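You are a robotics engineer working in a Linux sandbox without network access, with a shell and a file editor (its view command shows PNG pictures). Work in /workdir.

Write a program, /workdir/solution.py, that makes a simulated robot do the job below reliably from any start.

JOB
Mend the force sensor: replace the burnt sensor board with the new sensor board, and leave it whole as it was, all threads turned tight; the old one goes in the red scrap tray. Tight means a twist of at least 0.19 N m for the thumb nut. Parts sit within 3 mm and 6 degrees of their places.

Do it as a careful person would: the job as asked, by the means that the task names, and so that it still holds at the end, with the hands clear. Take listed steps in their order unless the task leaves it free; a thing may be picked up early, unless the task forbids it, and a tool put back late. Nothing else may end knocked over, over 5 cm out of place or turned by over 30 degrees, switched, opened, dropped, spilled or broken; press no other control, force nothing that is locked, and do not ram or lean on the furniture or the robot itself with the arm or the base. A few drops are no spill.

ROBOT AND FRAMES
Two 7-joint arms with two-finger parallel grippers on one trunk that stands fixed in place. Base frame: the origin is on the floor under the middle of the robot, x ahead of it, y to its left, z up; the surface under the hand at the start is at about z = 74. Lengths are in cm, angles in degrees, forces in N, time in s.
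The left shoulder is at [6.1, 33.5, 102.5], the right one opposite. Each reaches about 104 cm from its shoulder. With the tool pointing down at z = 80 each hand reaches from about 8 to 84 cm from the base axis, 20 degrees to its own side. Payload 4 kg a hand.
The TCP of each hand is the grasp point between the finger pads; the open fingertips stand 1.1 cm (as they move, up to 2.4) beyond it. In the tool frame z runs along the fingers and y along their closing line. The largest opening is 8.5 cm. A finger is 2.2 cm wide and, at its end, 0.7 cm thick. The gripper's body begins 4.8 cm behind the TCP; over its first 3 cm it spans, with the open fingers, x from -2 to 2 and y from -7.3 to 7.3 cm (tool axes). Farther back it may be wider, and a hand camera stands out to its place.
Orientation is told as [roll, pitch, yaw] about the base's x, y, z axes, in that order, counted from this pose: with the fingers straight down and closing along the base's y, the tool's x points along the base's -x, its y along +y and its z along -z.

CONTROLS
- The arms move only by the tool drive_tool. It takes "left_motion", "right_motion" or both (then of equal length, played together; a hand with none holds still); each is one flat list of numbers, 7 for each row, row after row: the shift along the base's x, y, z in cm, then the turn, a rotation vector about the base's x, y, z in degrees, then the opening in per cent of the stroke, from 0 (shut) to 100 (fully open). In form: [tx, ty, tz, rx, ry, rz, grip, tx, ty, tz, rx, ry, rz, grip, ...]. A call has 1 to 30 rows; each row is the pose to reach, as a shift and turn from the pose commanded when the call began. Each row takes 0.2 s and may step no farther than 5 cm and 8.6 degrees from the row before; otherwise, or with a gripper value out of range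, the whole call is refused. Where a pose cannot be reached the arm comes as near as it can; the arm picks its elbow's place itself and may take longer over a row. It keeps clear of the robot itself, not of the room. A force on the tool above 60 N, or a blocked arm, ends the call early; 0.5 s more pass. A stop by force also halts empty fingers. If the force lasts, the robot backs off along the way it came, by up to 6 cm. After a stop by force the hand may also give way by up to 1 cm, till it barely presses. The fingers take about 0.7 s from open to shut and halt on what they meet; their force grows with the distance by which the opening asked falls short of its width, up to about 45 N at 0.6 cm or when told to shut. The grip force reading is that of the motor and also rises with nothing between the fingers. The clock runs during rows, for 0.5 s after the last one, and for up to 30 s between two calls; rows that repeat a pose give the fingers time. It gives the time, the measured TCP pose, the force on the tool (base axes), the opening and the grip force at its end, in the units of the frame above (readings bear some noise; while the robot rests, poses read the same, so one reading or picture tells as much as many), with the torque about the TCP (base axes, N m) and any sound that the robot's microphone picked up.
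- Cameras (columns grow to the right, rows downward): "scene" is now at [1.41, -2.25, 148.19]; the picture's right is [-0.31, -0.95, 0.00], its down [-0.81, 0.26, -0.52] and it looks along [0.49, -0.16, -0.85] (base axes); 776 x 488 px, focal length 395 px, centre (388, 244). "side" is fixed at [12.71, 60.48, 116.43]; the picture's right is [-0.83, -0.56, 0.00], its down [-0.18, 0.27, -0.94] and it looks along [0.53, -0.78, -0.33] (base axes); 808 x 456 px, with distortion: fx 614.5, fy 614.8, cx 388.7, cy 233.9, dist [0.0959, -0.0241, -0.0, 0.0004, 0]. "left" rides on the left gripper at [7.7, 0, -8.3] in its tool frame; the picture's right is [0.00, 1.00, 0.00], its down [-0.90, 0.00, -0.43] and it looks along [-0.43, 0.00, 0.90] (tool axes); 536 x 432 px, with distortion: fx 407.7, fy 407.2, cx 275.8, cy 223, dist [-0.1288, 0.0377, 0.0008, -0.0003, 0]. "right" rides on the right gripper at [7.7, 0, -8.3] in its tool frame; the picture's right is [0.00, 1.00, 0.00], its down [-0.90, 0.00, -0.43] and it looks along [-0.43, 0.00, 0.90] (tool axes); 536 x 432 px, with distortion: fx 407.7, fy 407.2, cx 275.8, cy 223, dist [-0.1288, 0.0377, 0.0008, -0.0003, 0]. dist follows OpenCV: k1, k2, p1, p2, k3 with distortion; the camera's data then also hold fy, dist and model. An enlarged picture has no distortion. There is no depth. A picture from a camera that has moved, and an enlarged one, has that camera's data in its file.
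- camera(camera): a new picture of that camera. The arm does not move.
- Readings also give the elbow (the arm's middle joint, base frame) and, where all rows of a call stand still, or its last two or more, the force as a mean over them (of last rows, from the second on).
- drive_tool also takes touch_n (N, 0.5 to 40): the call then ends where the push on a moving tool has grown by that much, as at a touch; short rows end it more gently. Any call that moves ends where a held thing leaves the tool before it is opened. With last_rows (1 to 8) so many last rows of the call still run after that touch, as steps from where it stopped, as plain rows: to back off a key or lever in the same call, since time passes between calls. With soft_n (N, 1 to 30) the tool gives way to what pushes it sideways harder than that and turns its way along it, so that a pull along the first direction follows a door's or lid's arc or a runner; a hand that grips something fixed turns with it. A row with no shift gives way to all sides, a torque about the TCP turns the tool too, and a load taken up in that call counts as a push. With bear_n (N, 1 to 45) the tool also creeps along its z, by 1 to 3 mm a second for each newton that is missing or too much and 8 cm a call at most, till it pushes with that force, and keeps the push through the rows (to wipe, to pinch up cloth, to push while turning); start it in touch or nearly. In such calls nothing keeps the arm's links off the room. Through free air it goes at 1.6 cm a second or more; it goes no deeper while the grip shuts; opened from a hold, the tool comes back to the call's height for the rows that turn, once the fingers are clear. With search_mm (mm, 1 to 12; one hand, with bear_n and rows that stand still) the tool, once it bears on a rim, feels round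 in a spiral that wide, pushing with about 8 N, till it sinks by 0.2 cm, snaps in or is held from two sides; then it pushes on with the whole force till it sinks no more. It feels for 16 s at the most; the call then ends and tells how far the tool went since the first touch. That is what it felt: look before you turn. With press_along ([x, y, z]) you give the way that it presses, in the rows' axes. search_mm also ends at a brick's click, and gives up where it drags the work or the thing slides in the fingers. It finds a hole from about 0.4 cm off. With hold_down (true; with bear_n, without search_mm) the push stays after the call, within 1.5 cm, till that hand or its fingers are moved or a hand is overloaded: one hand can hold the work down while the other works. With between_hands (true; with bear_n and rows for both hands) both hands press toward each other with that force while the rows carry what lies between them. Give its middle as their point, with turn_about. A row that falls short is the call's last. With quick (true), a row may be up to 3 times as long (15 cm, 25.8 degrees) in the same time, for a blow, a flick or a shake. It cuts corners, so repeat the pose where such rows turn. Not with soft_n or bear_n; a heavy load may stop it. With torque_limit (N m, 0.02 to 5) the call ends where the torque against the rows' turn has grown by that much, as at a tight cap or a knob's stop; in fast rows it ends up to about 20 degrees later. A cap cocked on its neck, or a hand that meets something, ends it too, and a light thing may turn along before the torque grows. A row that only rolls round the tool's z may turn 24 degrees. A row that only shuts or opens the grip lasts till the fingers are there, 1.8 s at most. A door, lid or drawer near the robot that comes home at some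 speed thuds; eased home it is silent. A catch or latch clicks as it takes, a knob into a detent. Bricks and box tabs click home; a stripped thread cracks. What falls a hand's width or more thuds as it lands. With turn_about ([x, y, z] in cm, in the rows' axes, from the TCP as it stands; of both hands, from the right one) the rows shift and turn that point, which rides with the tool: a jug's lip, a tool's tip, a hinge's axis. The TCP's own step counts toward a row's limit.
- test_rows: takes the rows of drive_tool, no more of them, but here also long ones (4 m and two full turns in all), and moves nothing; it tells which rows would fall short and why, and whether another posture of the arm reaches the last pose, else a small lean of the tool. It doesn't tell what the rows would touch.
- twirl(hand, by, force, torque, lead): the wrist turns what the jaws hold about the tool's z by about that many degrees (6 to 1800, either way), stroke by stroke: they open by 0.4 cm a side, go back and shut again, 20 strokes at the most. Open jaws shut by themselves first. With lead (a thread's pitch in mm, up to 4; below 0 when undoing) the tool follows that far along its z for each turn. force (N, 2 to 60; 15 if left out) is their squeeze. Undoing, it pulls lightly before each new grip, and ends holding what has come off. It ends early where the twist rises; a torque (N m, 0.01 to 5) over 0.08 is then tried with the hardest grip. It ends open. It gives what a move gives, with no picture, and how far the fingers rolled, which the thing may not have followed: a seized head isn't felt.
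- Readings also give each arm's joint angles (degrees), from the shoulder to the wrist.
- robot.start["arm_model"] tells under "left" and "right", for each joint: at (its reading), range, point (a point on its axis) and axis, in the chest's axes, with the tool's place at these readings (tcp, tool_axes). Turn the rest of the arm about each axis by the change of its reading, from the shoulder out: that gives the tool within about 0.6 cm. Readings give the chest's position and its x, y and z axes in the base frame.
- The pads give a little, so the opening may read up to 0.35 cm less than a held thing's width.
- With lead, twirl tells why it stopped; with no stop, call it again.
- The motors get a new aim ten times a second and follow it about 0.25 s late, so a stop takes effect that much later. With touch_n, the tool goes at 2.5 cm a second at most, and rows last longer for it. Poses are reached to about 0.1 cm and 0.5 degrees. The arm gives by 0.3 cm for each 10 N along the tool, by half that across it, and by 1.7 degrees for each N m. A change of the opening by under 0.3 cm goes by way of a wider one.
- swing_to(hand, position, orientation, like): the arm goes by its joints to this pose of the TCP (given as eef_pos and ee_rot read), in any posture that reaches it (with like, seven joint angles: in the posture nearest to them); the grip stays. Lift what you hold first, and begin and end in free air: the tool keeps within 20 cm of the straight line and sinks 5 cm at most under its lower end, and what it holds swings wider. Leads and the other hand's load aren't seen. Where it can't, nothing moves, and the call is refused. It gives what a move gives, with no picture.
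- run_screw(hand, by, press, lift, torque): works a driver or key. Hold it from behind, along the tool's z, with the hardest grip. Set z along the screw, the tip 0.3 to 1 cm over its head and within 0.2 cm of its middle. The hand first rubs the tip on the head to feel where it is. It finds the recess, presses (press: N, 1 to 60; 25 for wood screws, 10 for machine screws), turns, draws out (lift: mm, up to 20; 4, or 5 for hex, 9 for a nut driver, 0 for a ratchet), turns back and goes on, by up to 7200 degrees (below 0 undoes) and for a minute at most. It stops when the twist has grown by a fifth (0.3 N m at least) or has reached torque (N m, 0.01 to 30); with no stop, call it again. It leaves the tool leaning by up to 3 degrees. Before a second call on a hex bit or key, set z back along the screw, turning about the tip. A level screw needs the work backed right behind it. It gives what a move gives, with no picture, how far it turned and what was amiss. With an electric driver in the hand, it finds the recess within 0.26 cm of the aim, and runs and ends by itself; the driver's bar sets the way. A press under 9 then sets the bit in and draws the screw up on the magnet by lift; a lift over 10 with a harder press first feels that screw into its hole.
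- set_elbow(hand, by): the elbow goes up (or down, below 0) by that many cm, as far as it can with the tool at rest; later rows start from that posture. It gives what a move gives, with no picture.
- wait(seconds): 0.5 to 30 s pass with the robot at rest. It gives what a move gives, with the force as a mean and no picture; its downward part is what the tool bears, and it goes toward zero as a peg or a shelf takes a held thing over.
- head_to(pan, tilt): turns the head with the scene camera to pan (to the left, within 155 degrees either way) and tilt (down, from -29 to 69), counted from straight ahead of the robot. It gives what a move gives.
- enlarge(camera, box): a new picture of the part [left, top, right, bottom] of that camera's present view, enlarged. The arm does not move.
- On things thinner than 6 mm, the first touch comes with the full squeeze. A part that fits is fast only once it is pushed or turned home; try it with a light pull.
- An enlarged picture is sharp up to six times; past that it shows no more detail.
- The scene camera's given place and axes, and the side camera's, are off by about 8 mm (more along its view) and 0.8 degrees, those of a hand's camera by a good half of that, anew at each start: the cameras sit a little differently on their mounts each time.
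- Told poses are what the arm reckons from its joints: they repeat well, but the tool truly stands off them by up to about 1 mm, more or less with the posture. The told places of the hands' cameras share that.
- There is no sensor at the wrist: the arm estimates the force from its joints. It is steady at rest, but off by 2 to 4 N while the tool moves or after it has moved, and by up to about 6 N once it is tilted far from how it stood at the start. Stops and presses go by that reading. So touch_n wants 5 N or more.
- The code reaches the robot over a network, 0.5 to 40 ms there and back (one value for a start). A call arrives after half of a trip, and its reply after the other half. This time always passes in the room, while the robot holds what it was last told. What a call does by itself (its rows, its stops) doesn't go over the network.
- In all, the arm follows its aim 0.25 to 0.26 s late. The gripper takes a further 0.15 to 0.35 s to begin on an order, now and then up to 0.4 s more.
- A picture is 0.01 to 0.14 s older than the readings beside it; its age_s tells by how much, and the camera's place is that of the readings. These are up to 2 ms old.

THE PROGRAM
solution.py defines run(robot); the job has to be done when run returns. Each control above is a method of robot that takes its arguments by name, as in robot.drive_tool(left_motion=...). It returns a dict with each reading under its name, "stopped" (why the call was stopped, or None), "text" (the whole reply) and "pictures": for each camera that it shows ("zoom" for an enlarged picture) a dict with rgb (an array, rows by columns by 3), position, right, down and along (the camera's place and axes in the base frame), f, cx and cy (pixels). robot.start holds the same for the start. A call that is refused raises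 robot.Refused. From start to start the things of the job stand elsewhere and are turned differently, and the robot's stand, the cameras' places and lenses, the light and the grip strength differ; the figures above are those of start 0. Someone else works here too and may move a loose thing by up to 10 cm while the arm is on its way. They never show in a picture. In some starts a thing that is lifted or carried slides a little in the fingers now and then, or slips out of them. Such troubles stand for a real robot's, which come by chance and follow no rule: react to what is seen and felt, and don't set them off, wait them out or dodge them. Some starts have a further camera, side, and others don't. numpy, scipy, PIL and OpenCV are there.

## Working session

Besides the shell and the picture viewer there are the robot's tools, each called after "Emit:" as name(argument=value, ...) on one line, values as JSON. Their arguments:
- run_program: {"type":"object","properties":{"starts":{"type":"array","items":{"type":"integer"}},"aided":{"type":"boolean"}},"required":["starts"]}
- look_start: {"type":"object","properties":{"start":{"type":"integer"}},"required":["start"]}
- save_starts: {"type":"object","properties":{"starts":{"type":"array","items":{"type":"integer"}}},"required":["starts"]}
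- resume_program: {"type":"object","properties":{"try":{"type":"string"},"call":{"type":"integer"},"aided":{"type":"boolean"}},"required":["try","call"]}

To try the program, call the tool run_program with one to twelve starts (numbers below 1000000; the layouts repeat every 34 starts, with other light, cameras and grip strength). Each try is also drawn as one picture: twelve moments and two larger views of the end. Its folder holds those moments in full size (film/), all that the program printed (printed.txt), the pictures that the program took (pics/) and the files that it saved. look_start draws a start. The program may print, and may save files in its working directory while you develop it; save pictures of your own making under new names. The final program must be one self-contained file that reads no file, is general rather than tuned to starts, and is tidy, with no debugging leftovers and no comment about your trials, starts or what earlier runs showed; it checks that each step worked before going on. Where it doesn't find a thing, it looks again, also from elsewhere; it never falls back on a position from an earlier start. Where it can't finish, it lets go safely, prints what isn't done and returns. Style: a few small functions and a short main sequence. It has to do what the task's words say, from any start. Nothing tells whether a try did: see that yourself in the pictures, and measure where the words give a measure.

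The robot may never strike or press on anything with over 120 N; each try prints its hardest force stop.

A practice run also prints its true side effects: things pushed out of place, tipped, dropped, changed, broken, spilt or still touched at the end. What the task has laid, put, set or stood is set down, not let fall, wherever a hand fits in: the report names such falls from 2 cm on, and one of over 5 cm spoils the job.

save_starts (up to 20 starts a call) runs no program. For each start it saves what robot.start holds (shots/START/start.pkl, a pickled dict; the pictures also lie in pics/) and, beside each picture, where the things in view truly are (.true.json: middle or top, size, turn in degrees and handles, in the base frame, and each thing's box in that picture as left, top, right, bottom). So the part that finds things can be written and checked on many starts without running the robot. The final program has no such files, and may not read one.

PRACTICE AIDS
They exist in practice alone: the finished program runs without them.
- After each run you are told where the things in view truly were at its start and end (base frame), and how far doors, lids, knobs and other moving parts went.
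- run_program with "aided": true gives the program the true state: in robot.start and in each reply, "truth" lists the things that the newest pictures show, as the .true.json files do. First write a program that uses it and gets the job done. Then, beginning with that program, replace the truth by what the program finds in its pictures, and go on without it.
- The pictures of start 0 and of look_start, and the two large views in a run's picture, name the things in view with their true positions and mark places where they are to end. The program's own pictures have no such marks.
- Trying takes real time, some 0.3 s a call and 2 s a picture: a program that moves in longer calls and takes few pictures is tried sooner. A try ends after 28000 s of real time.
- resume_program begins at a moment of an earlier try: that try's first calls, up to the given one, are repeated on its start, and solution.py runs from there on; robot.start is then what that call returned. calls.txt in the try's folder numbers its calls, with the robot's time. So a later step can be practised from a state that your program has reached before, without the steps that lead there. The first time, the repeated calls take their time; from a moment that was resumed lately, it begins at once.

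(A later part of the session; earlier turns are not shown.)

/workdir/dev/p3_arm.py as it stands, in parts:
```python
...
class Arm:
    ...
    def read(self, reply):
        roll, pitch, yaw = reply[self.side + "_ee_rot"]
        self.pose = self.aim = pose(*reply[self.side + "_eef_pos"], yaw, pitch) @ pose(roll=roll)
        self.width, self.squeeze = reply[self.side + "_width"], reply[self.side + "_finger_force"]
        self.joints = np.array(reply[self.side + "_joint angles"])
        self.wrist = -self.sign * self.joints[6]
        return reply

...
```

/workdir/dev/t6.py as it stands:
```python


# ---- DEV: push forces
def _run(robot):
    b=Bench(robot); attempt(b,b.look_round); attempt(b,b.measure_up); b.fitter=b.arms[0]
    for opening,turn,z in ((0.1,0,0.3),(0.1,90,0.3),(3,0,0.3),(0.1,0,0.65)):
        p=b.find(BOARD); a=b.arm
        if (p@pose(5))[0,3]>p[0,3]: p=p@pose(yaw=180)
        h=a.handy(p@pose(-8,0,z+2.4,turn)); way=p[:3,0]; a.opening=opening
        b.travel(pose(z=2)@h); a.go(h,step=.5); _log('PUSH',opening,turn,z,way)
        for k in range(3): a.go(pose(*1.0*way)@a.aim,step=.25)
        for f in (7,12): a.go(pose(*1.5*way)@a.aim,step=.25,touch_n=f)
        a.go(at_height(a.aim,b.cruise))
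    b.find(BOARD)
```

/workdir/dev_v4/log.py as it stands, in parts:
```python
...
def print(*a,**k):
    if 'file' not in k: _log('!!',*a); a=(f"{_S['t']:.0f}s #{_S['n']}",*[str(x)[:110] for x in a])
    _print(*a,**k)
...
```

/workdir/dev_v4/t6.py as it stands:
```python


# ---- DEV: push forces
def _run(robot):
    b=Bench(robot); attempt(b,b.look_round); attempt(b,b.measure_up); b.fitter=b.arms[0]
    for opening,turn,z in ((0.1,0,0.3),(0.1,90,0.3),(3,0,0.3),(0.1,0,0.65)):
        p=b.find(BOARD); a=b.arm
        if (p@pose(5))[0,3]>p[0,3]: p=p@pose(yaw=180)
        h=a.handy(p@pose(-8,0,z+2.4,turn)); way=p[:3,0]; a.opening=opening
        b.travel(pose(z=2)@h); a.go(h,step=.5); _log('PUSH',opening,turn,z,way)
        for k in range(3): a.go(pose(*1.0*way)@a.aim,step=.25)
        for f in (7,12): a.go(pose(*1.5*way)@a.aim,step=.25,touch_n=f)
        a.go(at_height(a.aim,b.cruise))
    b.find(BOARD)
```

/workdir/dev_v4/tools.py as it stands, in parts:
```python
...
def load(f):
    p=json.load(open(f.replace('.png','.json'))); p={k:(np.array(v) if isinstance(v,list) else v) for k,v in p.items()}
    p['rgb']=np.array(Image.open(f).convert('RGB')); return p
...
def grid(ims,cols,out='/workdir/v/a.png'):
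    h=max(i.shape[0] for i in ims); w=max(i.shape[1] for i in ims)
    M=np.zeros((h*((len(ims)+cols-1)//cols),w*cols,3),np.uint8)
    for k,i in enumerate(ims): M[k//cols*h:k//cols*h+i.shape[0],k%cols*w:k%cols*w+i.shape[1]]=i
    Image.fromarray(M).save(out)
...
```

```bash
cd /workdir && sed -n 860,1330p solution.py
```

```text
            place = self.recognise(view, thing, guess)
            if place is not None:
                self.places[thing] = place
                for other in [o for o, at in self.places.items() if 0 < apart(at, place) < 10]:
                    seen = self.recognise(view, other, self.places[other])
                    self.places[other] = self.places[other] if seen is None else seen
                return place
        raise Setback(f"the {thing.name} is nowhere to be seen")

    def make_out(self, views, thing, near):
        """How a thing lies in these pictures: the pose that it would have right way up, and by how many
        degrees it is tipped over from that; or None."""
        body = thing.solids[-1]
        for view in views:
            view.keep_to_table()
        gains = [likeness(view, body.colour, self.surroundings(thing)) for view in views]
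        cells = MAP[::2, ::2][((norm(MAP - near[:2, 3], axis=2) < 14) & (self.open_space > 0))[::2, ::2]]
        space = np.array([(x, y, self.table + z) for (x, y), z in product(cells, np.arange(0.8, 11, 0.6))])
        middle = search_pose(views, gains, body, space) if len(space) else None
        if middle is None:
            return None
        middle = middle @ pose(z=-(body.bottom + body.top) / 2)
        share, place, tipped = self.nut_lies(views, middle) if thing in NUTS else self.plate_lies(views, thing, middle)
        return (place, tipped) if share > 0.57 else None

    def plate_lies(self, views, thing, rough):
        body, marks = thing.solids[-1:], thing.solids[:-1]
        starts = [rough @ pose(roll=roll) for roll in (0, -10, 10)]
        place, share = best_fit(views, body, starts, (0.5, 0.5, 0.3, 5, 3, 3), reaches=CLOSE)
        starts = [upright(place), at_height(upright(rough), self.table)]
        level, level_share = best_fit(views, body, starts, (0.5, 0.5, 0.3, 5, 0, 0), reaches=CLOSE)
        if level_share > share - 0.05:
            place, share = level, level_share
        return share, place, 180 * bool(marks and edge_share(views, marks, place) < 0.4)

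    def nut_lies(self, views, rough):
        """A nut rests on either face, on its side, or aslant on the edges of its collar and its knurl."""
        middle, down = moved(rough, (0, 0, 1.1)), pose(z=-1.1)
        if tilt_of(rough) < 31:
            place, share = fit(views, [KNURL], pose(*middle) @ down, (0.3, 0.3, 0.3, 0, 0, 0), reaches=CLOSE)
            sunk = np.clip(self.table - place[2, 3], 0, COLLAR.top)
            return share, place, 180 * (edge_share(views, [raised(COLLAR, KNURL.top)], place) + sunk / 2 > 0.3)
        pitches = (-90, 90) if tilt_of(rough) > 57 else (39,)
        starts = [pose(*middle, heading(rough[:, 2]), pitch) @ down for pitch in pitches]
        lying, share = best_fit(views, [KNURL, COLLAR], starts, (0.3, 0.3, 0.3, 0, 2, 6), reaches=CLOSE)
        return share, pose(*moved(lying, (0, 0, 1.1)), heading(-lying[:, 2])) @ down, tilt_of(lying)

    def find_fallen(self, thing):
        """Look for a thing that may lie anyhow, from several sides; gives what make_out() gives."""
        found = None
        for guess in self.guesses(thing):
            for _ in range(3):
                self.use(min(self.arms, key=lambda arm: arm.stretch(guess) - 3 * (arm is self.arm)))
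                above = pose(min(guess[0, 3], self.sensor[0, 3] + 5), guess[1, 3], 0, yaw_of(self.sensor))
                found = self.make_out(self.arm.survey(above, self.cruise + 3), thing, guess) or found
                if not found or apart(found[0], guess) < 5:
                    break
                guess = found[0]
            if found:
                self.places[thing] = found[0]
                return found
        raise Setback(f"the {thing.name} is nowhere to be seen")

    def track_sensor(self, view, parts):
        """Note where a picture shows the sensor, with or without the last of these parts; tells whether it does."""
        for search, solids in product((False, True), (sensor_solids(parts), sensor_solids(parts[:-1]))):
            uppermost = [solid for solid in solids if solid.a > 1][:1]
            starts = candidates(view, uppermost, self.table, self.sensor, least=0.2) if search else []
            sensor, share = best_fit([view], solids, [self.sensor] + starts)
            if share > 0.75:
                self.sensor = self.arm.handy(sensor, self.arm.wrist_angle(self.sensor))
                return True
        return False

    def sensor_shows(self, parts):
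        """Look whether the last of these parts sits in its place on the others, and whether the sensor has moved."""
        part = parts[-1]
        seat = pose(NUTS.get(part, 0), 0, level_of(parts[:-1]))
        self.use(self.fitter)
        for rise in (0, 10, 0):
            before = self.sensor
            self.travel(at_height(before @ seat, self.cruise + rise) @ pose(1))
            view = self.arm.look()
            if self.track_sensor(view, parts) and apart(before, self.sensor) < 1 and not rise:
                break
        seat = self.sensor @ seat
        place, share = fit([view], part.solids, seat, (0.3, 0.3, 0, 3, 0, 0), reaches=CLOSE)
        return colour_share(view, part.solids[-1], seat) > 0.5 and share > 0.5 and apart(place, seat) < 0.25

    def in_tray(self, thing):
        """Look whether a thing lies on the tray's floor."""
        self.use(self.carrier(thing))
        self.travel(at_height(self.arm.handy(self.places[TRAY]), self.cruise))
        view = self.arm.look()
        tray = self.recognise(view, TRAY, self.places[TRAY])
        place = self.recognise(view, thing, self.places[TRAY], TRAY_FLOOR)
        if tray is None or place is None:
            return False
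        self.places[TRAY], self.places[thing] = tray, place
        return bool(np.all(np.abs(moved(inv(tray) @ place, hull_points(thing.solids[-1]))[:, :2]) < (8.3, 5.5)))

    # ------------------------------------------------------------ picking up and setting down

    def plan_grasp(self, arm, thing, place, turns=None):
        """The plainest grasp that is within reach and clear of the other things; `turns` gives a cost for each turn."""
        turns = turns or dict.fromkeys(range(0, 360, 30 if thing in NUTS else 180), 0)
        shifts = (0, -0.4, 0.4) if thing in NUTS else (0, -1.2, 1.2, -2.4, 2.4)
        best, obstacles = Grasp(np.inf, None, None), self.obstacles(thing)
        for roll, pitch, gap, shift in product((0, -3, 3), (0, -8, 8, -16, 16), (0.6, 0.35), shifts):
            for turn, cost in turns.items():
                grasp = square_grasp(thing, place @ pose(yaw=turn) @ pose(shift), pitch, roll)
                hand, opening, wrist = grasp.hand, thing.width + 2 * gap, arm.wrist_angle(grasp.hand)
                cost += (3 * abs(shift) + 0.3 * abs(pitch) + 2 * abs(roll) + 0.6 - gap
                         + abs(wrist - arm.wrist) / 600 + abs(wrist) / 400 + max(abs(wrist) - 135, 0)
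                         + 20 * max(arm.stretch(pose(z=3) @ hand), arm.crossing(hand[:3, 3]) - 2, 0))
                if cost < best.cost and clearance(hand, opening, obstacles) < 0.2:
                    cost += HOPELESS
                if cost < best.cost:
                    best = Grasp(cost, hand, opening)
            if best.cost < 1:
                break
        return best

    def pick(self, thing):
        """Find a thing that lies on the table and lift it; tells whether that worked."""
        place = self.find(thing)
        if self.arm_for(thing, place) is not self.arm:
            place = self.find(thing)
        arm = self.arm
        grasp = self.plan_grasp(arm, thing, place)
        for _ in range(3):
            if grasp.cost > HOPELESS:
                break
            arm.opening = grasp.opening
            self.travel(pose(z=3) @ grasp.hand)
            place = self.recognise(arm.look(), thing, place)
            if place is None:
                place = self.find(thing)
            self.places[thing], before, grasp = place, grasp, self.plan_grasp(self.arm, thing, place)
            if arm is self.arm and norm(before.hand - grasp.hand) < 0.6:
                break
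            arm = self.arm
        return self.take(thing, place, grasp)

    def take(self, thing, place, grasp):
        """Grip a thing and draw it straight up; tells whether the fingers got round it."""
        arm, on_studs = self.arm, self.on_sensor(thing, place)
        if grasp.cost > HOPELESS:
            return False
        arm.opening = grasp.opening
        self.travel(grasp.hand @ pose(z=2))
        if arm.feel(grasp.hand, step=0.3, force=8) > 0.25:
            return False
        arm.grip(thing, place)
        if thing in NUTS and on_studs and not arm.pulls_free():
            arm.release()
            self.fitted(thing)
            raise Setback(f"the {thing.name} is on its thread")
        if thing in self.parts:
            self.parts.remove(thing)
        rise = max(self.table + STUD_TOP + 0.8 - lowest_of(thing, place), 1) if on_studs else 3
        if arm.feel(pose(z=rise) @ arm.aim, step=0.5, force=20) > 0.5:
            raise Setback(f"the {thing.name} is stuck")
        return True

    def set_down(self, place):
        """Lower the load until it lies at that place, and let go."""
        arm = self.arm
        place = arm.handy(place, arm.wrist / 3 if tilt_of(arm.held) < 25 else 0)
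        hand = arm.reachable(place @ pose(yaw=yaw_of(arm.held)) @ inv(arm.held))
        self.carry(pose(z=3.5) @ hand)
        if arm.feel(arm.reachable(pose(z=0.8) @ hand), step=0.5, force=8) > 0.6 or arm.feel(pose(z=-0.4) @ hand) > 1.4:
            raise Setback(f"something lies where the {arm.load.name} was to go")
        self.places[arm.load] = at_height(upright(arm.pose @ arm.held), place[2, 3])
        arm.release()
        arm.go(arm.reachable(pose(z=3.5) @ arm.aim))

    def park(self):
        """Put the load on a free place of the table, on the way to where it belongs."""
        thing = self.arm.load
        carrier = self.carrier(thing)
        near = self.sensor @ pose(3 * NUTS[thing]) if thing in NUTS else pose(-5, 20 * carrier.sign) @ self.sensor
        self.set_down(self.free_spot(thing, [self.arm, carrier], near))

    def fetch(self, thing):
        """End with the thing held square on by its carrier, by way of the table if need be."""
        for _ in range(8):
            if self.wary:
                self.set_right(thing)
            if not self.pick(thing):
                self.push_clear(thing)
            elif self.arm is self.carrier(thing) and tilt_of(self.arm.held) < 2 and abs(self.arm.held[0, 3]) < 0.3:
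                return
            else:
                self.park()
        raise Setback(f"no good hold on the {thing.name}")

    def line_up(self, place):
        """Hold the load at that pose over the studs, as the hand's camera shows it."""
        arm = self.arm
        self.carry(place @ pose(z=0.5 - arm.held[2, 3]))
        if not arm.measure_load() or tilt_of(arm.held) > 8 or arm.stretch(place @ inv(arm.held)) > 0.4:
            raise Setback(f"the {arm.load.name} has shifted in the fingers")
        arm.go(place @ inv(arm.held), step=0.3)

    # ------------------------------------------------------------ making good a mishap

    def recover(self):
        """After a setback: end with empty hands that are out of the way."""
        reply = self.robot.wait(seconds=1)
        for arm in sorted(self.arms, key=lambda arm: bool(arm.load)):
            arm.read(reply)
            if arm.load:
                place = self.places[arm.load] = arm.pose @ arm.held
                if place[2, 3] < self.table + STUD_TOP - 0.7 and apart(place, self.sensor) < 8:
                    arm.load = None
                elif arm.lost_load():
                    arm.load = None
                    if arm.pinches():
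                        arm.feel(at_height(arm.pose, self.table + fingertip(0) + 0.2), step=0.4)
            if arm.width > arm.opening + 0.2 and not arm.load:
                arm.release()
            if tilt_of(arm.pose) > 80 and not arm.load:
                arm.go(arm.pose @ pose(z=8))
            elif arm.pose[2, 3] < self.cruise - 0.5:
                arm.go(arm.reachable(at_height(arm.pose, self.cruise)), step=2)
            if arm.load:
                self.arm = arm
                self.park()
            arm.retire(self.cruise)

    def set_right(self, thing):
        """Bring a thing that may have fallen to lie level on the table, right way up."""
        for _ in range(8):
            place, tipped = self.find_fallen(thing)
            if tilt_of(place) < 5 and place[2, 3] < self.table + 0.55 and not tipped:
                self.wary = False
                return
            turns = {0: 0, 180: 25} if 0 < tipped < 180 else None
            steep = tilt_of(place) > (45 if self.on_sensor(thing, place) else 25)
            spot = place @ pose(1.2 if tipped and thing not in NUTS else 0)
            if steep or not self.take(thing, place, self.plan_grasp(self.arm, thing, spot, turns)):
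                self.push_clear(thing)
            elif tipped and thing in NUTS:
                self.tip_over(min(tipped, 68))
            elif tipped and max(tilt_of(place), tilt_of(self.arm.held)) < 4:
                self.turn_over()
            else:
                self.park()
        raise Setback(f"the {thing.name} does not come to lie right")

    def plan_push(self, thing, place):
        """The push that gains most room for a thing, or topples it, with the hand clear of all else."""
        body, room, obstacles = thing.solids[-1], self.room(self.others(thing)).clip(max=2), self.obstacles(thing)
        rim, pushes = moved(place, outline(body.a, body.b, body.r, body.bottom)[0]), []
        contacts = [(point, place[:3, 3] - point, 0) for point in rim[::2]]
        if tilt_of(place) > 80:
            contacts += [(place[:3, 3] + (0, 0, 1.5), side * place[:3, 2], 1) for side in (-1, 1)]
        for (point, (x, y, _), merit), length, turn, pitch in product(contacts, (4, 8, 13), (0, 45, 90, 135), (0, 16)):
            way, height = np.array([x, y, 0]) / np.hypot(x, y), max(point[2], self.table) + 0.3 + 0.015 * pitch
            tip = self.arm.handy(pose(*(point - RUN_UP * way)[:2], height, heading(way) + turn))
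            hand = tip @ pose(pitch=pitch) @ pose(z=fingertip(0))
            gains = np.diff(at_cells(room, rim + np.arange(length + 1)[:, None, None] * way).mean(1))
            free = min(clearance(hand, 0, obstacles - step * way) for step in range(RUN_UP + length + 1))
            stretch = sum(max(self.arm.stretch(p), 0) for p in (hand, pose(*(place[:3, 3] + length * way + (0, 0, 5)))))
            cost = (0.02 * length + 0.002 * pitch + 0.1 * stretch - merit - gains.sum() - 4 * gains.clip(max=0).sum()
                    + 3 * max(0.3 - free, 0) + 2 * (clearance(hand, 0, rim) < 0.5))
            pushes.append(Push(cost, hand, way, length))
        return min(pushes, key=lambda push: push.cost)

    def push_clear(self, thing):
        """With shut fingers, push a thing that they cannot get round off what it leans on and into the open."""
        arm, place = self.arm, self.places[thing]
        _, hand, way, length = self.plan_push(thing, place)
        arm.opening = 0.1
        self.travel(at_height(hand, self.cruise))
        if arm.feel(arm.reachable(hand), step=0.5):
            arm.go(pose(z=0.4) @ arm.aim)
        left = arm.feel(arm.reachable(pose(*(RUN_UP + length) * way) @ arm.aim), step=0.5, force=7)
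        arm.go(arm.reachable(pose(*-0.3 * way) @ at_height(arm.aim, self.cruise)), step=2)
        self.places[thing] = pose(*max(length - left, 0) * way) @ place
        self.wary |= thing in NUTS

    @property
    def front(self):
        """A place in front of the robot with room for hands that lie on their sides."""
        return pose(min(48, self.sensor[0, 3] - 13), 0, self.cruise + 4)

    def tip_over(self, lean):
        """Set the held nut down with the hand leaning by that much, so that it comes to lie on its next side."""
        arm = self.arm
        spot = self.free_spot(arm.load, [arm], self.front)
        arm.held = pose(*moved(arm.held, (0, 0, 1.1)), 0, -lean) @ pose(z=-1.3)
        self.set_down(pose(*spot[:3, 3], 80 * arm.sign))

    def turn_over(self):
        """Pass the held plate to the other hand, face to face, which lays it down the other way up."""
        giver, taker, thing = self.arm, self.arms[self.arm is self.arms[0]], self.arm.load
        meeting = self.front @ pose(yaw=-90 * giver.sign, pitch=-90)
        self.carry(upright(meeting))
        giver.go(meeting)
        if norm(giver.pose - meeting) > 0.5:
            raise Setback("the hands do not get to where they are to meet")
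        x, _, z = moved(giver.held, (0, 0, thing.height / 2))
        place = giver.pose @ pose(x, 0, z, 180, 180) @ pose(z=-thing.height / 2)
        _, hand, taker.opening = square_grasp(thing, place @ pose(np.copysign(2.45, x) - x))
        taker.go(upright(hand @ pose(z=25)), hand @ pose(z=8))
        if norm(taker.pose - hand @ pose(z=8)) > 0.5 or taker.feel(hand, step=0.5, force=8) > 0.3:
            raise Setback("the hands did not meet")
        taker.grip(thing, place)
        giver.release()
        giver.go(giver.aim @ pose(z=8))
        self.use(taker)
        taker.go(upright(taker.aim))
        self.park()

    # ------------------------------------------------------------ the steps of the job

    def fitted(self, part):
        self.parts.append(part)
        del self.places[part]

    def reach_nut(self, nut, wrist):
        """Bring the fingers round a nut on its stud, their tips above the tool plate's boss; gives that pose."""
        arm = self.fitter
        self.use(arm)
        height = level_of(self.parts) + 1.05 + fingertip(nut.width)
        hand = arm.with_wrist(self.sensor @ pose(NUTS[nut], 0, height), wrist)
        arm.opening = 3.5
        self.travel(pose(z=2.5) @ hand)
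        if arm.feel(hand, step=0.4, force=8) > 0.3:
            raise Setback(f"the fingers met something on the way to the {nut.name}")
        return hand

    def unscrew(self, nut):
        arm, hand = self.fitter, self.reach_nut(nut, -STROKE / 2)
        for _ in range(2 * THREAD_DEGREES // STROKE):
            arm.stroke(hand, STROKE + 10, 0)
            if arm.pulls_free():
                arm.load, arm.held = nut, pose(z=self.table + STUD_TOP - 0.1 - hand[2, 3])
                self.parts.remove(nut)
                return
        raise Setback(f"the {nut.name} does not come off")

    def take_off(self, part):
        """Take the uppermost part off the sensor and lay it on the table."""
        if part not in self.parts:
            return self.set_right(part)
        if part in NUTS:
            self.sensor_shows([other for other in self.parts if other is not part] + [part])
            self.unscrew(part)
        else:
            if not self.sensor_shows(self.parts):
                raise Setback(f"the {part.name} is not the uppermost part")
            seat = self.sensor @ pose(z=level_of(self.parts[:-1]))
            if not self.take(part, seat, square_grasp(part, seat)):
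                raise Setback(f"the fingers met something on the way to the {part.name}")
        self.park()

    def scrap(self, thing):
        """Lay a thing in the scrap tray."""
        self.find(TRAY)
        if apart(self.places[thing], self.places[TRAY]) < 15 and self.in_tray(thing):
            return
        self.fetch(thing)
        self.carry(at_height(self.arm.handy(self.places[TRAY]), self.table + 7))
        view = self.arm.look()
        view.hide(moved(self.arm.pose @ self.arm.held, hull_points(thing.solids[-1]._replace(r=3.2))))
        tray = self.recognise(view, TRAY, self.places[TRAY])
        if tray is None:
            raise Setback("the scrap tray is no longer where it was")
        self.places[TRAY] = tray
        self.set_down(tray @ pose(z=TRAY_FLOOR))
        if not self.in_tray(thing):
            raise Setback(f"the {thing.name} is not seen in the tray")

    def put_on(self, part):
        """Slide a plate down the studs onto the stack."""
        if not (self.wary and self.sensor_shows(self.parts + [part])):
            self.fetch(part)
            arm, seat = self.arm, self.sensor @ pose(z=level_of(self.parts))
            for x, y in ((0, 0), (0, 0), (0.15, 0), (-0.15, 0), (0, 0.15), (0, -0.15)):
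                self.line_up(self.sensor @ pose(x, y, STUD_TOP + 0.4))
                if arm.feel(self.sensor @ pose(x, y, STUD_TOP - 1.2) @ inv(arm.held), force=7) < 0.55:
                    break
            else:
                raise Setback(f"the {part.name} does not go onto the studs")
            arm.feel(pose(z=0.6) @ seat @ inv(arm.held), step=0.4, force=10)
            arm.feel(pose(z=-0.35) @ seat @ inv(arm.held))
            self.places[part] = seat
            arm.release()
            if not self.sensor_shows(self.parts + [part]):
                raise Setback(f"the {part.name} does not sit in its place")
        self.fitted(part)

    def start_thread(self, nut):
        """Set the held nut on its stud and turn it until it holds against a pull."""
        arm = self.arm
        for x, y in ((0, 0), (0, 0), (0.12, 0), (-0.12, 0)):
            tip = arm.with_wrist(self.sensor @ pose(NUTS[nut], 0, STUD_TOP), STROKE / 2) @ pose(x, y)
            self.line_up(tip @ pose(z=0.4))
            arm.feel(tip @ pose(z=-0.5) @ inv(arm.held), step=0.1, force=5)
            axis = at_height(tip, (arm.pose @ arm.held)[2, 3])
            arm.drive([(axis @ pose(yaw=-STROKE * k / 30) @ inv(arm.held), 0) for k in range(30)], bear_n=5)
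            if not arm.pulls_free():
                arm.release()
                return self.fitted(nut)
        raise Setback(f"the {nut.name} does not catch its thread")

    def screw_on(self, nut):
        arm = self.fitter
        if nut in self.parts:
            self.reach_nut(nut, 60)
        else:
            self.fetch(nut)
            self.start_thread(nut)
            hand = self.reach_nut(nut, arm.wrist_angle(arm.pose))
            for _ in range(THREAD_DEGREES // STROKE - 1):
                arm.stroke(hand, 10 - STROKE, 2.1)
            arm.set_opening(3.5)
            arm.roll(60 - arm.wrist)
        for _ in range(8):
            reply = arm.read(self.robot.twirl(hand=arm.side, by=720, lead=10 * PITCH, torque=TIGHT))
            arm.opening = arm.width
            if "torque" in (reply["stopped"] or "") and abs(reply["fingers rolled"]) < 15:
                break
        else:
            raise Setback(f"the {nut.name} does not get tight")
        if not self.sensor_shows(self.parts):
            raise Setback(f"the {nut.name} does not sit on the tool plate")


def square_grasp(thing, place, pitch=0.0, roll=0.0):
    """The grasp across a thing's width, with the fingertips a little above its underside."""
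    tip = (0.6 if thing in NUTS else 0.22) + 0.02 * abs(pitch) + 0.05 * abs(roll)
    return Grasp(0, place @ pose(0, 0, tip, 0, pitch, roll) @ pose(z=fingertip(thing.width)), thing.width + 1.2)


# ---------------------------------------------------------------- the job

def attempt(bench, step, *args, tries=14):
    """Do a step, beginning anew after a setback; tells whether it worked in the end."""
    for count in range(tries):
        try:
            bench.wary = count > 0
            if bench.wary:
                bench.recover()
            step(*args)
            return True
        except (Setback, bench.robot.Refused) as setback:
            print("Setback:", setback)
    return False


def run(robot):
    bench = Bench(robot)
    steps = [("find the sensor and the scrap tray", bench.look_round), ("measure the sensor's place", bench.measure_up)]
    steps += [(f"take off the {part.name}", bench.take_off, part) for part in (*NUTS, *STACK[::-1], BURNT)]
    steps += [(f"lay the {BURNT.name} in the scrap tray", bench.scrap, BURNT)]
    steps += [(f"put on the {part.name}", bench.put_on, part) for part in (BOARD, *STACK)]
    steps += [(f"screw the {nut.name} tight", bench.screw_on, nut) for nut in NUTS]
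    for done, (_, *step) in enumerate(steps):
        if not attempt(bench, *step):
            attempt(bench, bench.recover, tries=2)
            print("Not done:", "; ".join(name for name, *_ in steps[done:]))
            break
    else:
        print("The force sensor is mended.")
    attempt(bench, bench.arm.retire, bench.cruise, tries=2)
```

View /workdir/runs/029_start47/film.png

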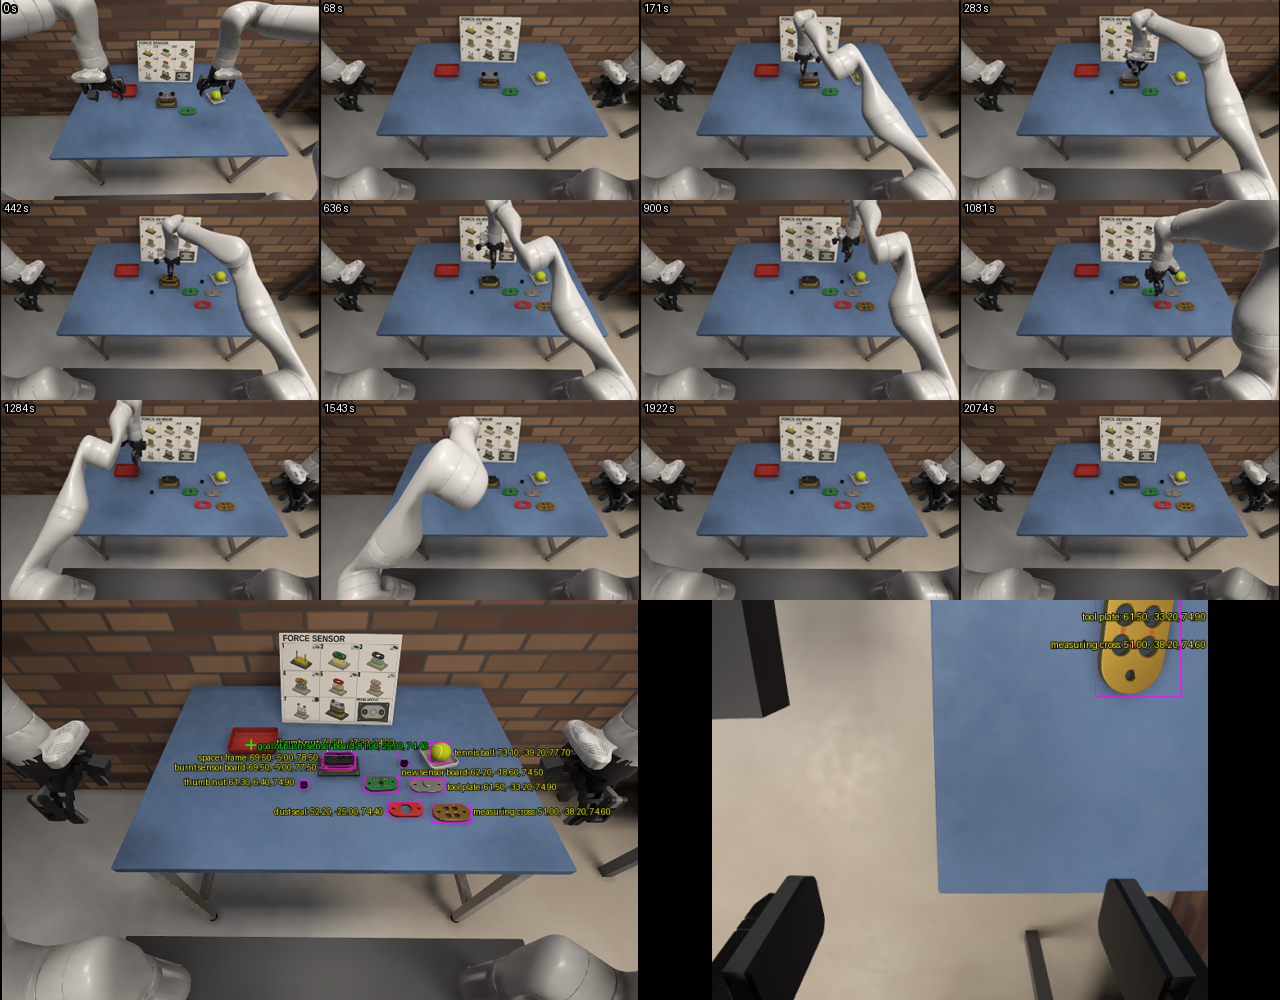

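```bash
cd /workdir && ls runs/029_start47 && ls runs/029_start47/pics | head -80 && grep -n -i "stopped\|left the tool" runs/029_start47/calls.txt | head; cat cases.py | head -80; cat t6.py; cat t7.py; cat dev/tools.py
```

```text
calls.txt
film
film.png
pics
printed.txt
solution.py
000_left.json
000_left.png
000_right.json
000_right.png
000_scene.json
000_scene.png
000_side.json
000_side.png
006_scene.json
006_scene.png
019_left.json
019_left.png
023_left.json
023_left.png
026_left.json
026_left.png
030_left.json
030_left.png
033_left.json
033_left.png
038_right.json
038_right.png
042_right.json
042_right.png
045_right.json
045_right.png
049_right.json
049_right.png
052_right.json
052_right.png
056_right.json
056_right.png
1001_right.json
1001_right.png
1004_right.json
1004_right.png
1007_right.json
1007_right.png
1010_right.json
1010_right.png
1014_left.json
1014_left.png
1017_left.json
1017_left.png
1020_left.json
1020_left.png
1023_left.json
1023_left.png
1026_left.json
1026_left.png
1029_left.json
1029_left.png
1033_left.json
1033_left.png
1036_left.json
1036_left.png
1040_right.json
1040_right.png
1043_right.json
1043_right.png
1046_right.json
1046_right.png
1049_right.json
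1049_right.png
1052_scene.json
1052_scene.png
1055_right.json
1055_right.png
1058_right.json
1058_right.png
1061_right.json
1061_right.png
1064_right.json
1064_right.png
1067_right.json
1067_right.png
1070_right.json
1070_right.png
1073_right.json
1073_right.png
# collects make_out cases with truth
exec(open('dev/tools.py').read())
import ast
T={t.name:t for t in FULL+[BOARD]}
def cases(runs,want):
  for f in sorted(sum([glob.glob(f'runs/{r}*/log.txt') for r in runs],[])):
    run=f.split('/')[1]; parts=list(FULL); cams=[]; 
    for l in open(f):
        m=re.search(r'#(\d+) +camera',l)
        if m: cams.append(int(m[1]))
        m=re.search(r'  calibrate.*-> \[([^\]]*)\]',l) or re.search(r'track_sensor.*True \[([^\]]*)\]',l)
        if m: S=pose(*map(float,m[1].split()))
        m=re.search(r'>> (take_off|put_on|screw_on|scrap) +(.*)',l)
        if m:
            t=T[m[2].strip()]; NEW=[BOARD]+FULL[1:]
            parts=[] if m[1]=='scrap' else NEW[:NEW.index(t)] if m[1]!='take_off' else FULL[:5]+FULL[6:] if t==NUT else FULL[:min(FULL.index(t),5)]
        m=re.search(r'#(\d+) +make_out +\[,*\] (.*) -> (None|\[\[([^\]]*)\],([\w.]+)\]) (.*)',l)
        if not m or not re.search(want,m[2]): continue
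        tr=ast.literal_eval(m[6])
        if tr: yield dict(run=run,n=int(m[1]),cams=cams[-4:],thing=T[m[2]],parts=parts,S=S,truth=tr,old=m[4] and np.array(m[4].split(),float))
_B={}
def setup(c):
    if c['run'] not in _B: _B[c['run']]=fake(c['run'])
    b=_B[c['run']]; b.sensor=c['S']; b.table=c['S'][2,3]; b.parts=c['parts']; b.places={TRAY:b.places[TRAY]}
    vs=[shot(c['run'],k) for k in c['cams']]; near=pose(*np.mean([v.hand[:3,3] for v in vs],0))
    tr=min(c['truth'],key=lambda t:norm(t[0][:2]-(near[:2,3] if c['old'] is None else c['old'][:2])))
    for o in c['truth']:
        if o is not tr and o[0][2]<76: b.places[[n for n in NUTS if n!=c['thing']][0]]=pose(*o[0][:2],74)
    return b,vs,near,tr
exec(open('cases.py').read())
from multiprocessing import Pool
def job(c):
    b,vs,near,tr=setup(c); r=b.make_out(vs,c['thing'],near)
    if r is None or abs(r[1]-tr[2])>8: return tr[2],c['run'][1:3]+c['run'][9:],c['n'],r and round(r[1])
cs=[c for c in cases(['027'],'nut') if c['old'] is not None]
print(len(cs),[r for r in Pool(2).map(job,cs) if r])
exec(open('cases.py').read())
from multiprocessing import Pool
old=likeness
def mk(neg,pos):
  def new(view, colour, surroundings):
    plain = (2 * view.colours[colour] - 1) * view.clear
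    mirrored = view.colours["table"] * view.clear * (colour == "silver")
    gain = plain + neg * mirrored
    for solid, place in surroundings[::-1]:
        region = np.ones_like(view.clear)
        view.hide(moved(place, hull_points(solid)), region)
        gain = np.where(region, gain, plain.clip(-0.3, 0.1 if alike(colour, solid) else 1) + pos*mirrored)
    return gain
  return new
def job(c):
    global likeness
    b,vs,near,tr=setup(c); out=[]
    for likeness in (old,mk(0,1.3),mk(.7,1.3)):
        r=b.make_out(vs,c['thing'],near)
        out.append('None' if r is None else f'{norm(moved(r[0],(0,0,.9))-tr[0]):.1f} {tilt_of(r[0]):.0f} {r[1]}')
        out[-1]+=f" ({LAST['total']/LAST['area']:.2f} {LAST['wider']/LAST['area']:.2f} e{norm(LAST['x'][:3]-tr[0]):.1f})"
    return c['run'][1:3]+c['run'][9:],c['n'],tr[2],round(norm(tr[0][:2]-near[:2,3])),' | '.join(out)
cs=[c for c in cases(['019','027'],'tool') if c['n']<460 or c['run']!='027_start1']
for r in Pool(2).map(job,cs): print(*r)
import json,glob,sys,time,pickle
from PIL import Image
exec(open('/workdir/dev/p1_head.py').read()); exec(open('/workdir/dev/p2_vision.py').read())
np.set_printoptions(precision=3,suppress=True,linewidth=170)
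def load(f):
    p=json.load(open(f.replace('.png','.json'))); p={k:(np.array(v) if isinstance(v,list) else v) for k,v in p.items()}
    p['rgb']=np.array(Image.open(f).convert('RGB')); return p
CAM=np.eye(4); CAM[:3]=np.transpose([[0,1,0],[.9026,0,.4305],[.4305,0,-.9026],[-7.73,0,8.42]])
def hview(f,w=8.5,mount=np.eye(4)):
    v=View(load(f),mount); v.hand=v.told@np.linalg.inv(CAM)
    t=fingertip(w)
    for sg in(1,-1):
        v.hide(moved(v.hand,[(x,sg*(w/2+y),z-t) for x in(-1.3,1.3) for y in(-.2,1.7) for z in(-.2,4)]))
        v.hide(moved(v.hand,[(x,sg*(w/2+y),z-t) for x in(-2,2) for y in(0,5) for z in(3.6,6)]))
    return v
def draw(v,solids,place,sc=2):
    im=cv2.resize(np.clip(v.rgb,0,255).astype(np.uint8),None,fx=sc,fy=sc,interpolation=cv2.INTER_CUBIC)
    m=cv2.resize(v.clear,None,fx=sc,fy=sc)==0; im[m]=im[m]*0.7+np.array([50,0,50])
    for u in v.project(moved(place,visible_edges(v,solids,place)[0])):
        cv2.circle(im,tuple(np.round(((u+.5)*sc-.5)*16).astype(int)),16,(255,0,255),-1,cv2.LINE_AA,4)
    return im
def grid(ims,cols,out='/workdir/v/a.png'):
    h=max(i.shape[0] for i in ims); w=max(i.shape[1] for i in ims)
    M=np.zeros((h*((len(ims)+cols-1)//cols),w*cols,3),np.uint8)
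    for k,i in enumerate(ims): M[k//cols*h:k//cols*h+i.shape[0],k%cols*w:k%cols*w+i.shape[1]]=i
    Image.fromarray(M).save(out)
def six(M): return np.r_[M[:3,3],Rotation.from_matrix(M[:3,:3]).as_euler('xyz',degrees=True)[::-1]]
def truth(s,name):
    for f in glob.glob(f'/workdir/shots/{s%34}/pics/*.true.json'):
        for t in json.load(open(f))['things']:
            if t['name']==name and 'centre' in t: return pose(*t['centre'][:2],t['foot_top_z'][0],t['yaw'])
FULL=[BURNT,SPACER,CROSS,SEAL,COVER,*NUTS]; NUT=list(NUTS)[0]
import re
def shot(run,call):
    """View of the last picture at or before that call, with mount and finger width from the log."""
    files=sorted((f for f in glob.glob(f'/workdir/runs/{run}/pics/*.png') if '/000_' not in f),key=lambda f:int(f.split('/')[-1].split('_')[0]))
    k=-1; mounts={'left':np.eye(4),'right':np.eye(4)}; w={'l':8.5,'r':8.5}
    for l in open(f'/workdir/runs/{run}/log.txt'):
        m=re.search(r'calibrate (\w+).*\[([^\[]*)\] *$',l)
        if m: mounts[m[1]]=pose(*map(float,m[2].split()))
    for l in open(f'/workdir/runs/{run}/log.txt'):
        m=re.match(r' *[\d.]+ #(\d+)',l)
        if m and int(m[1])>call: break
        m=re.search(r'(?:drive|twirl) ([lr]) .* w ([\d.]+)',l)
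        if m: w[m[1]]=float(m[2])
        if ' camera {' in l or ' enlarge {' in l: k+=1; ww=dict(w)
    f=files[k]; side=f.split('_')[-1][:-4]
    v=View(load(f),np.eye(4)) if side=='scene' else hview(f,ww[side[0]],mounts[side]); v.file=f; v.raw=load(f)['rgb']
    return v
def crop(v,P,half=70,sc=3,gamma=0.6):
    u=v.project(np.array(P,float)); im=cv2.getRectSubPix(v.raw,(2*half,2*half),tuple(map(float,np.round(u)+.5)))
    return cv2.resize((255*(im/255)**gamma).astype(np.uint8),None,fx=sc,fy=sc,interpolation=cv2.INTER_CUBIC)
exec(open('/workdir/dev/p3_arm.py').read()); exec(open('/workdir/dev/p4_job.py').read())
def bench(sensor,parts,places=None,table=74.):
    b=Bench.__new__(Bench); b.sensor=sensor; b.parts=parts; b.places=places or {}; b.table=table; return b
_de=differential_evolution; LAST={}
def differential_evolution(f,b,**k):
    r=_de(f,b,**k); g=f.__closure__[0].cell_contents; x=r.x[:,None]
    LAST.update(x=r.x,total=g(x)[0][0],area=g(x)[1][0],wider=g(x,.6)[0][0],nit=r.nit,gather=g); return r
def last(): return f"DE {LAST['x'].round(1)} t/a {LAST['total']/LAST['area']:.2f} w/a {LAST['wider']/LAST['area']:.2f} a {LAST['area']:.0f} it {LAST['nit']}"

class FakeRobot:
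    Refused=KeyError
    def __init__(s,run):
        s.start=pickle.load(open('/workdir/shots/0/start.pkl','rb'))
        s.pic=load(sorted(f for f in glob.glob(f'/workdir/runs/{run}/pics/*scene.png') if '/000_' not in f)[0])
    def head_to(s,**k): pass
    def camera(s,camera): return {'pictures':{'scene':s.pic}}
def fake(run):
    b=Bench(FakeRobot(run))
    for a in b.arms: a.retire=lambda h:None
    b.look_round(); return b
def six(M): return np.r_[M[:3,3],Rotation.from_matrix(M[:3,:3]).as_euler('yxz',degrees=True)[[2,0,1]]]
```

```bash
cd /workdir && ls runs/029_start47/pics | grep scene.png | sort -n | head -4; head -c 600 runs/029_start47/calls.txt; echo; awk -F'[ :]+' '$1>=250 && $1<=310' runs/029_start47/calls.txt | cut -c1-200 | head -70
```

```text
000_scene.png
006_scene.png
255_scene.png
337_scene.png
1 2.8 s drive_tool
2 5.6 s swing_to
3 8.5 s drive_tool
4 9.6 s head_to
5 9.6 s camera
6 14.6 s drive_tool
7 20.0 s drive_tool
8 21.3 s drive_tool
9 24.3 s drive_tool
10 27.6 s drive_tool
11 33.0 s drive_tool
12 34.5 s drive_tool
13 36.9 s drive_tool
14 37.7 s drive_tool
15 37.7 s camera
16 44.0 s drive_tool
17 44.8 s drive_tool
18 44.8 s camera
19 47.4 s drive_tool
20 48.1 s drive_tool
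21 48.1 s camera
22 51.3 s drive_tool
23 52.0 s drive_tool
24 52.0 s camera
25 53.1 s drive_tool
26 53.8 s drive_tool
27 53.9 s camera
28 67.9 s drive_tool
29 71.5 s drive_tool
30 72.2 s drive_tool
31 72.3 s cam
250 530.9 s drive_tool
251 531.6 s drive_tool
252 531.6 s camera
253 532.8 s drive_tool
254 533.5 s drive_tool
255 533.5 s camera
256 539.6 s drive_tool
257 541.9 s swing_to
258 547.5 s drive_tool
259 549.0 s drive_tool
260 549.0 s camera
261 551.9 s drive_tool
262 552.7 s drive_tool
263 552.7 s camera
264 555.7 s drive_tool
265 556.4 s drive_tool
266 556.4 s camera
267 557.5 s drive_tool
268 558.2 s drive_tool
269 558.2 s camera
270 566.5 s drive_tool
271 567.3 s drive_tool
272 567.3 s camera
273 569.9 s drive_tool
274 570.6 s drive_tool
275 570.6 s camera
276 573.4 s drive_tool
277 574.1 s drive_tool
278 574.2 s camera
279 575.1 s drive_tool
280 575.9 s drive_tool
281 575.9 s camera
282 582.4 s drive_tool
283 587.1 s drive_tool
284 587.9 s drive_tool
285 587.9 s camera
286 590.4 s drive_tool
287 591.2 s drive_tool
288 591.2 s camera
289 594.0 s drive_tool
290 594.7 s drive_tool
291 594.7 s camera
292 595.8 s drive_tool
293 596.6 s drive_tool
294 596.6 s camera
295 601.6 s wait
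296 603.9 s drive_tool
297 603.9 s camera
298 609.4 s drive_tool
299 610.2 s drive_tool
300 610.2 s camera
301 612.8 s drive_tool
302 613.5 s drive_tool
303 613.5 s camera
304 616.3 s drive_tool
305 617.0 s drive_tool
306 617.0 s camera
307 618.4 s drive_tool
308 619.1 s drive_tool
309 619.1 s camera
310 626.4 s drive_tool
```

```bash
cd /workdir && awk '$1>=195 && $1<=232' runs/029_start47/calls.txt | tr '\n' ';'; echo; ls runs/029_start47/pics | grep png | sort -n | awk -F_ '$1>=225 && $1<=300' | tr '\n' ' '
cat > t8.py <<'E'
exec(open('dev/tools.py').read())
run='029_start47'
fs=sorted(glob.glob(f'runs/{run}/pics/*.png'),key=lambda f:int(f.split('/')[-1].split('_')[0]))
k=[i for i,f in enumerate(fs) if f.endswith('255_scene.png')][0]
sel=[fs[k-1]]+fs[k+1:k+9]
print(sel)
grid([(255*(load(f)['rgb']/255)**0.7).astype(np.uint8) for f in sel],3)
E
python t8.py
```

```text
195 440.4 s drive_tool;196 441.1 s drive_tool;197 441.1 s camera;198 442.3 s drive_tool;199 444.2 s drive_tool;200 446.0 s drive_tool;201 448.6 s drive_tool;202 453.5 s drive_tool;203 455.3 s drive_tool;204 456.9 s drive_tool;205 458.2 s drive_tool;206 459.5 s drive_tool;207 460.2 s drive_tool;208 464.2 s drive_tool;209 465.7 s drive_tool;210 465.7 s camera;211 467.3 s drive_tool;212 469.3 s drive_tool;213 470.9 s drive_tool;214 473.0 s drive_tool;215 474.5 s wait;216 475.7 s drive_tool;217 479.1 s drive_tool;218 482.9 s swing_to;219 482.9 s camera;220 488.1 s drive_tool;221 488.9 s drive_tool;222 488.9 s camera;223 491.8 s drive_tool;224 492.5 s drive_tool;225 492.5 s camera;226 495.4 s drive_tool;227 496.1 s drive_tool;228 496.2 s camera;229 497.9 s drive_tool;230 499.4 s drive_tool;231 499.5 s camera;232 506.5 s drive_tool;
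231_right.png 246_right.png 255_scene.png 258_right.png 261_right.png 264_right.png 267_right.png 270_right.png 274_right.png 277_right.png 280_right.png 283_right.png 286_right.png 289_right.png 292_right.png 298_left.png ['runs/029_start47/pics/246_right.png', 'runs/029_start47/pics/258_right.png', 'runs/029_start47/pics/261_right.png', 'runs/029_start47/pics/264_right.png', 'runs/029_start47/pics/267_right.png', 'runs/029_start47/pics/270_right.png', 'runs/029_start47/pics/274_right.png', 'runs/029_start47/pics/277_right.png', 'runs/029_start47/pics/280_right.png']
```

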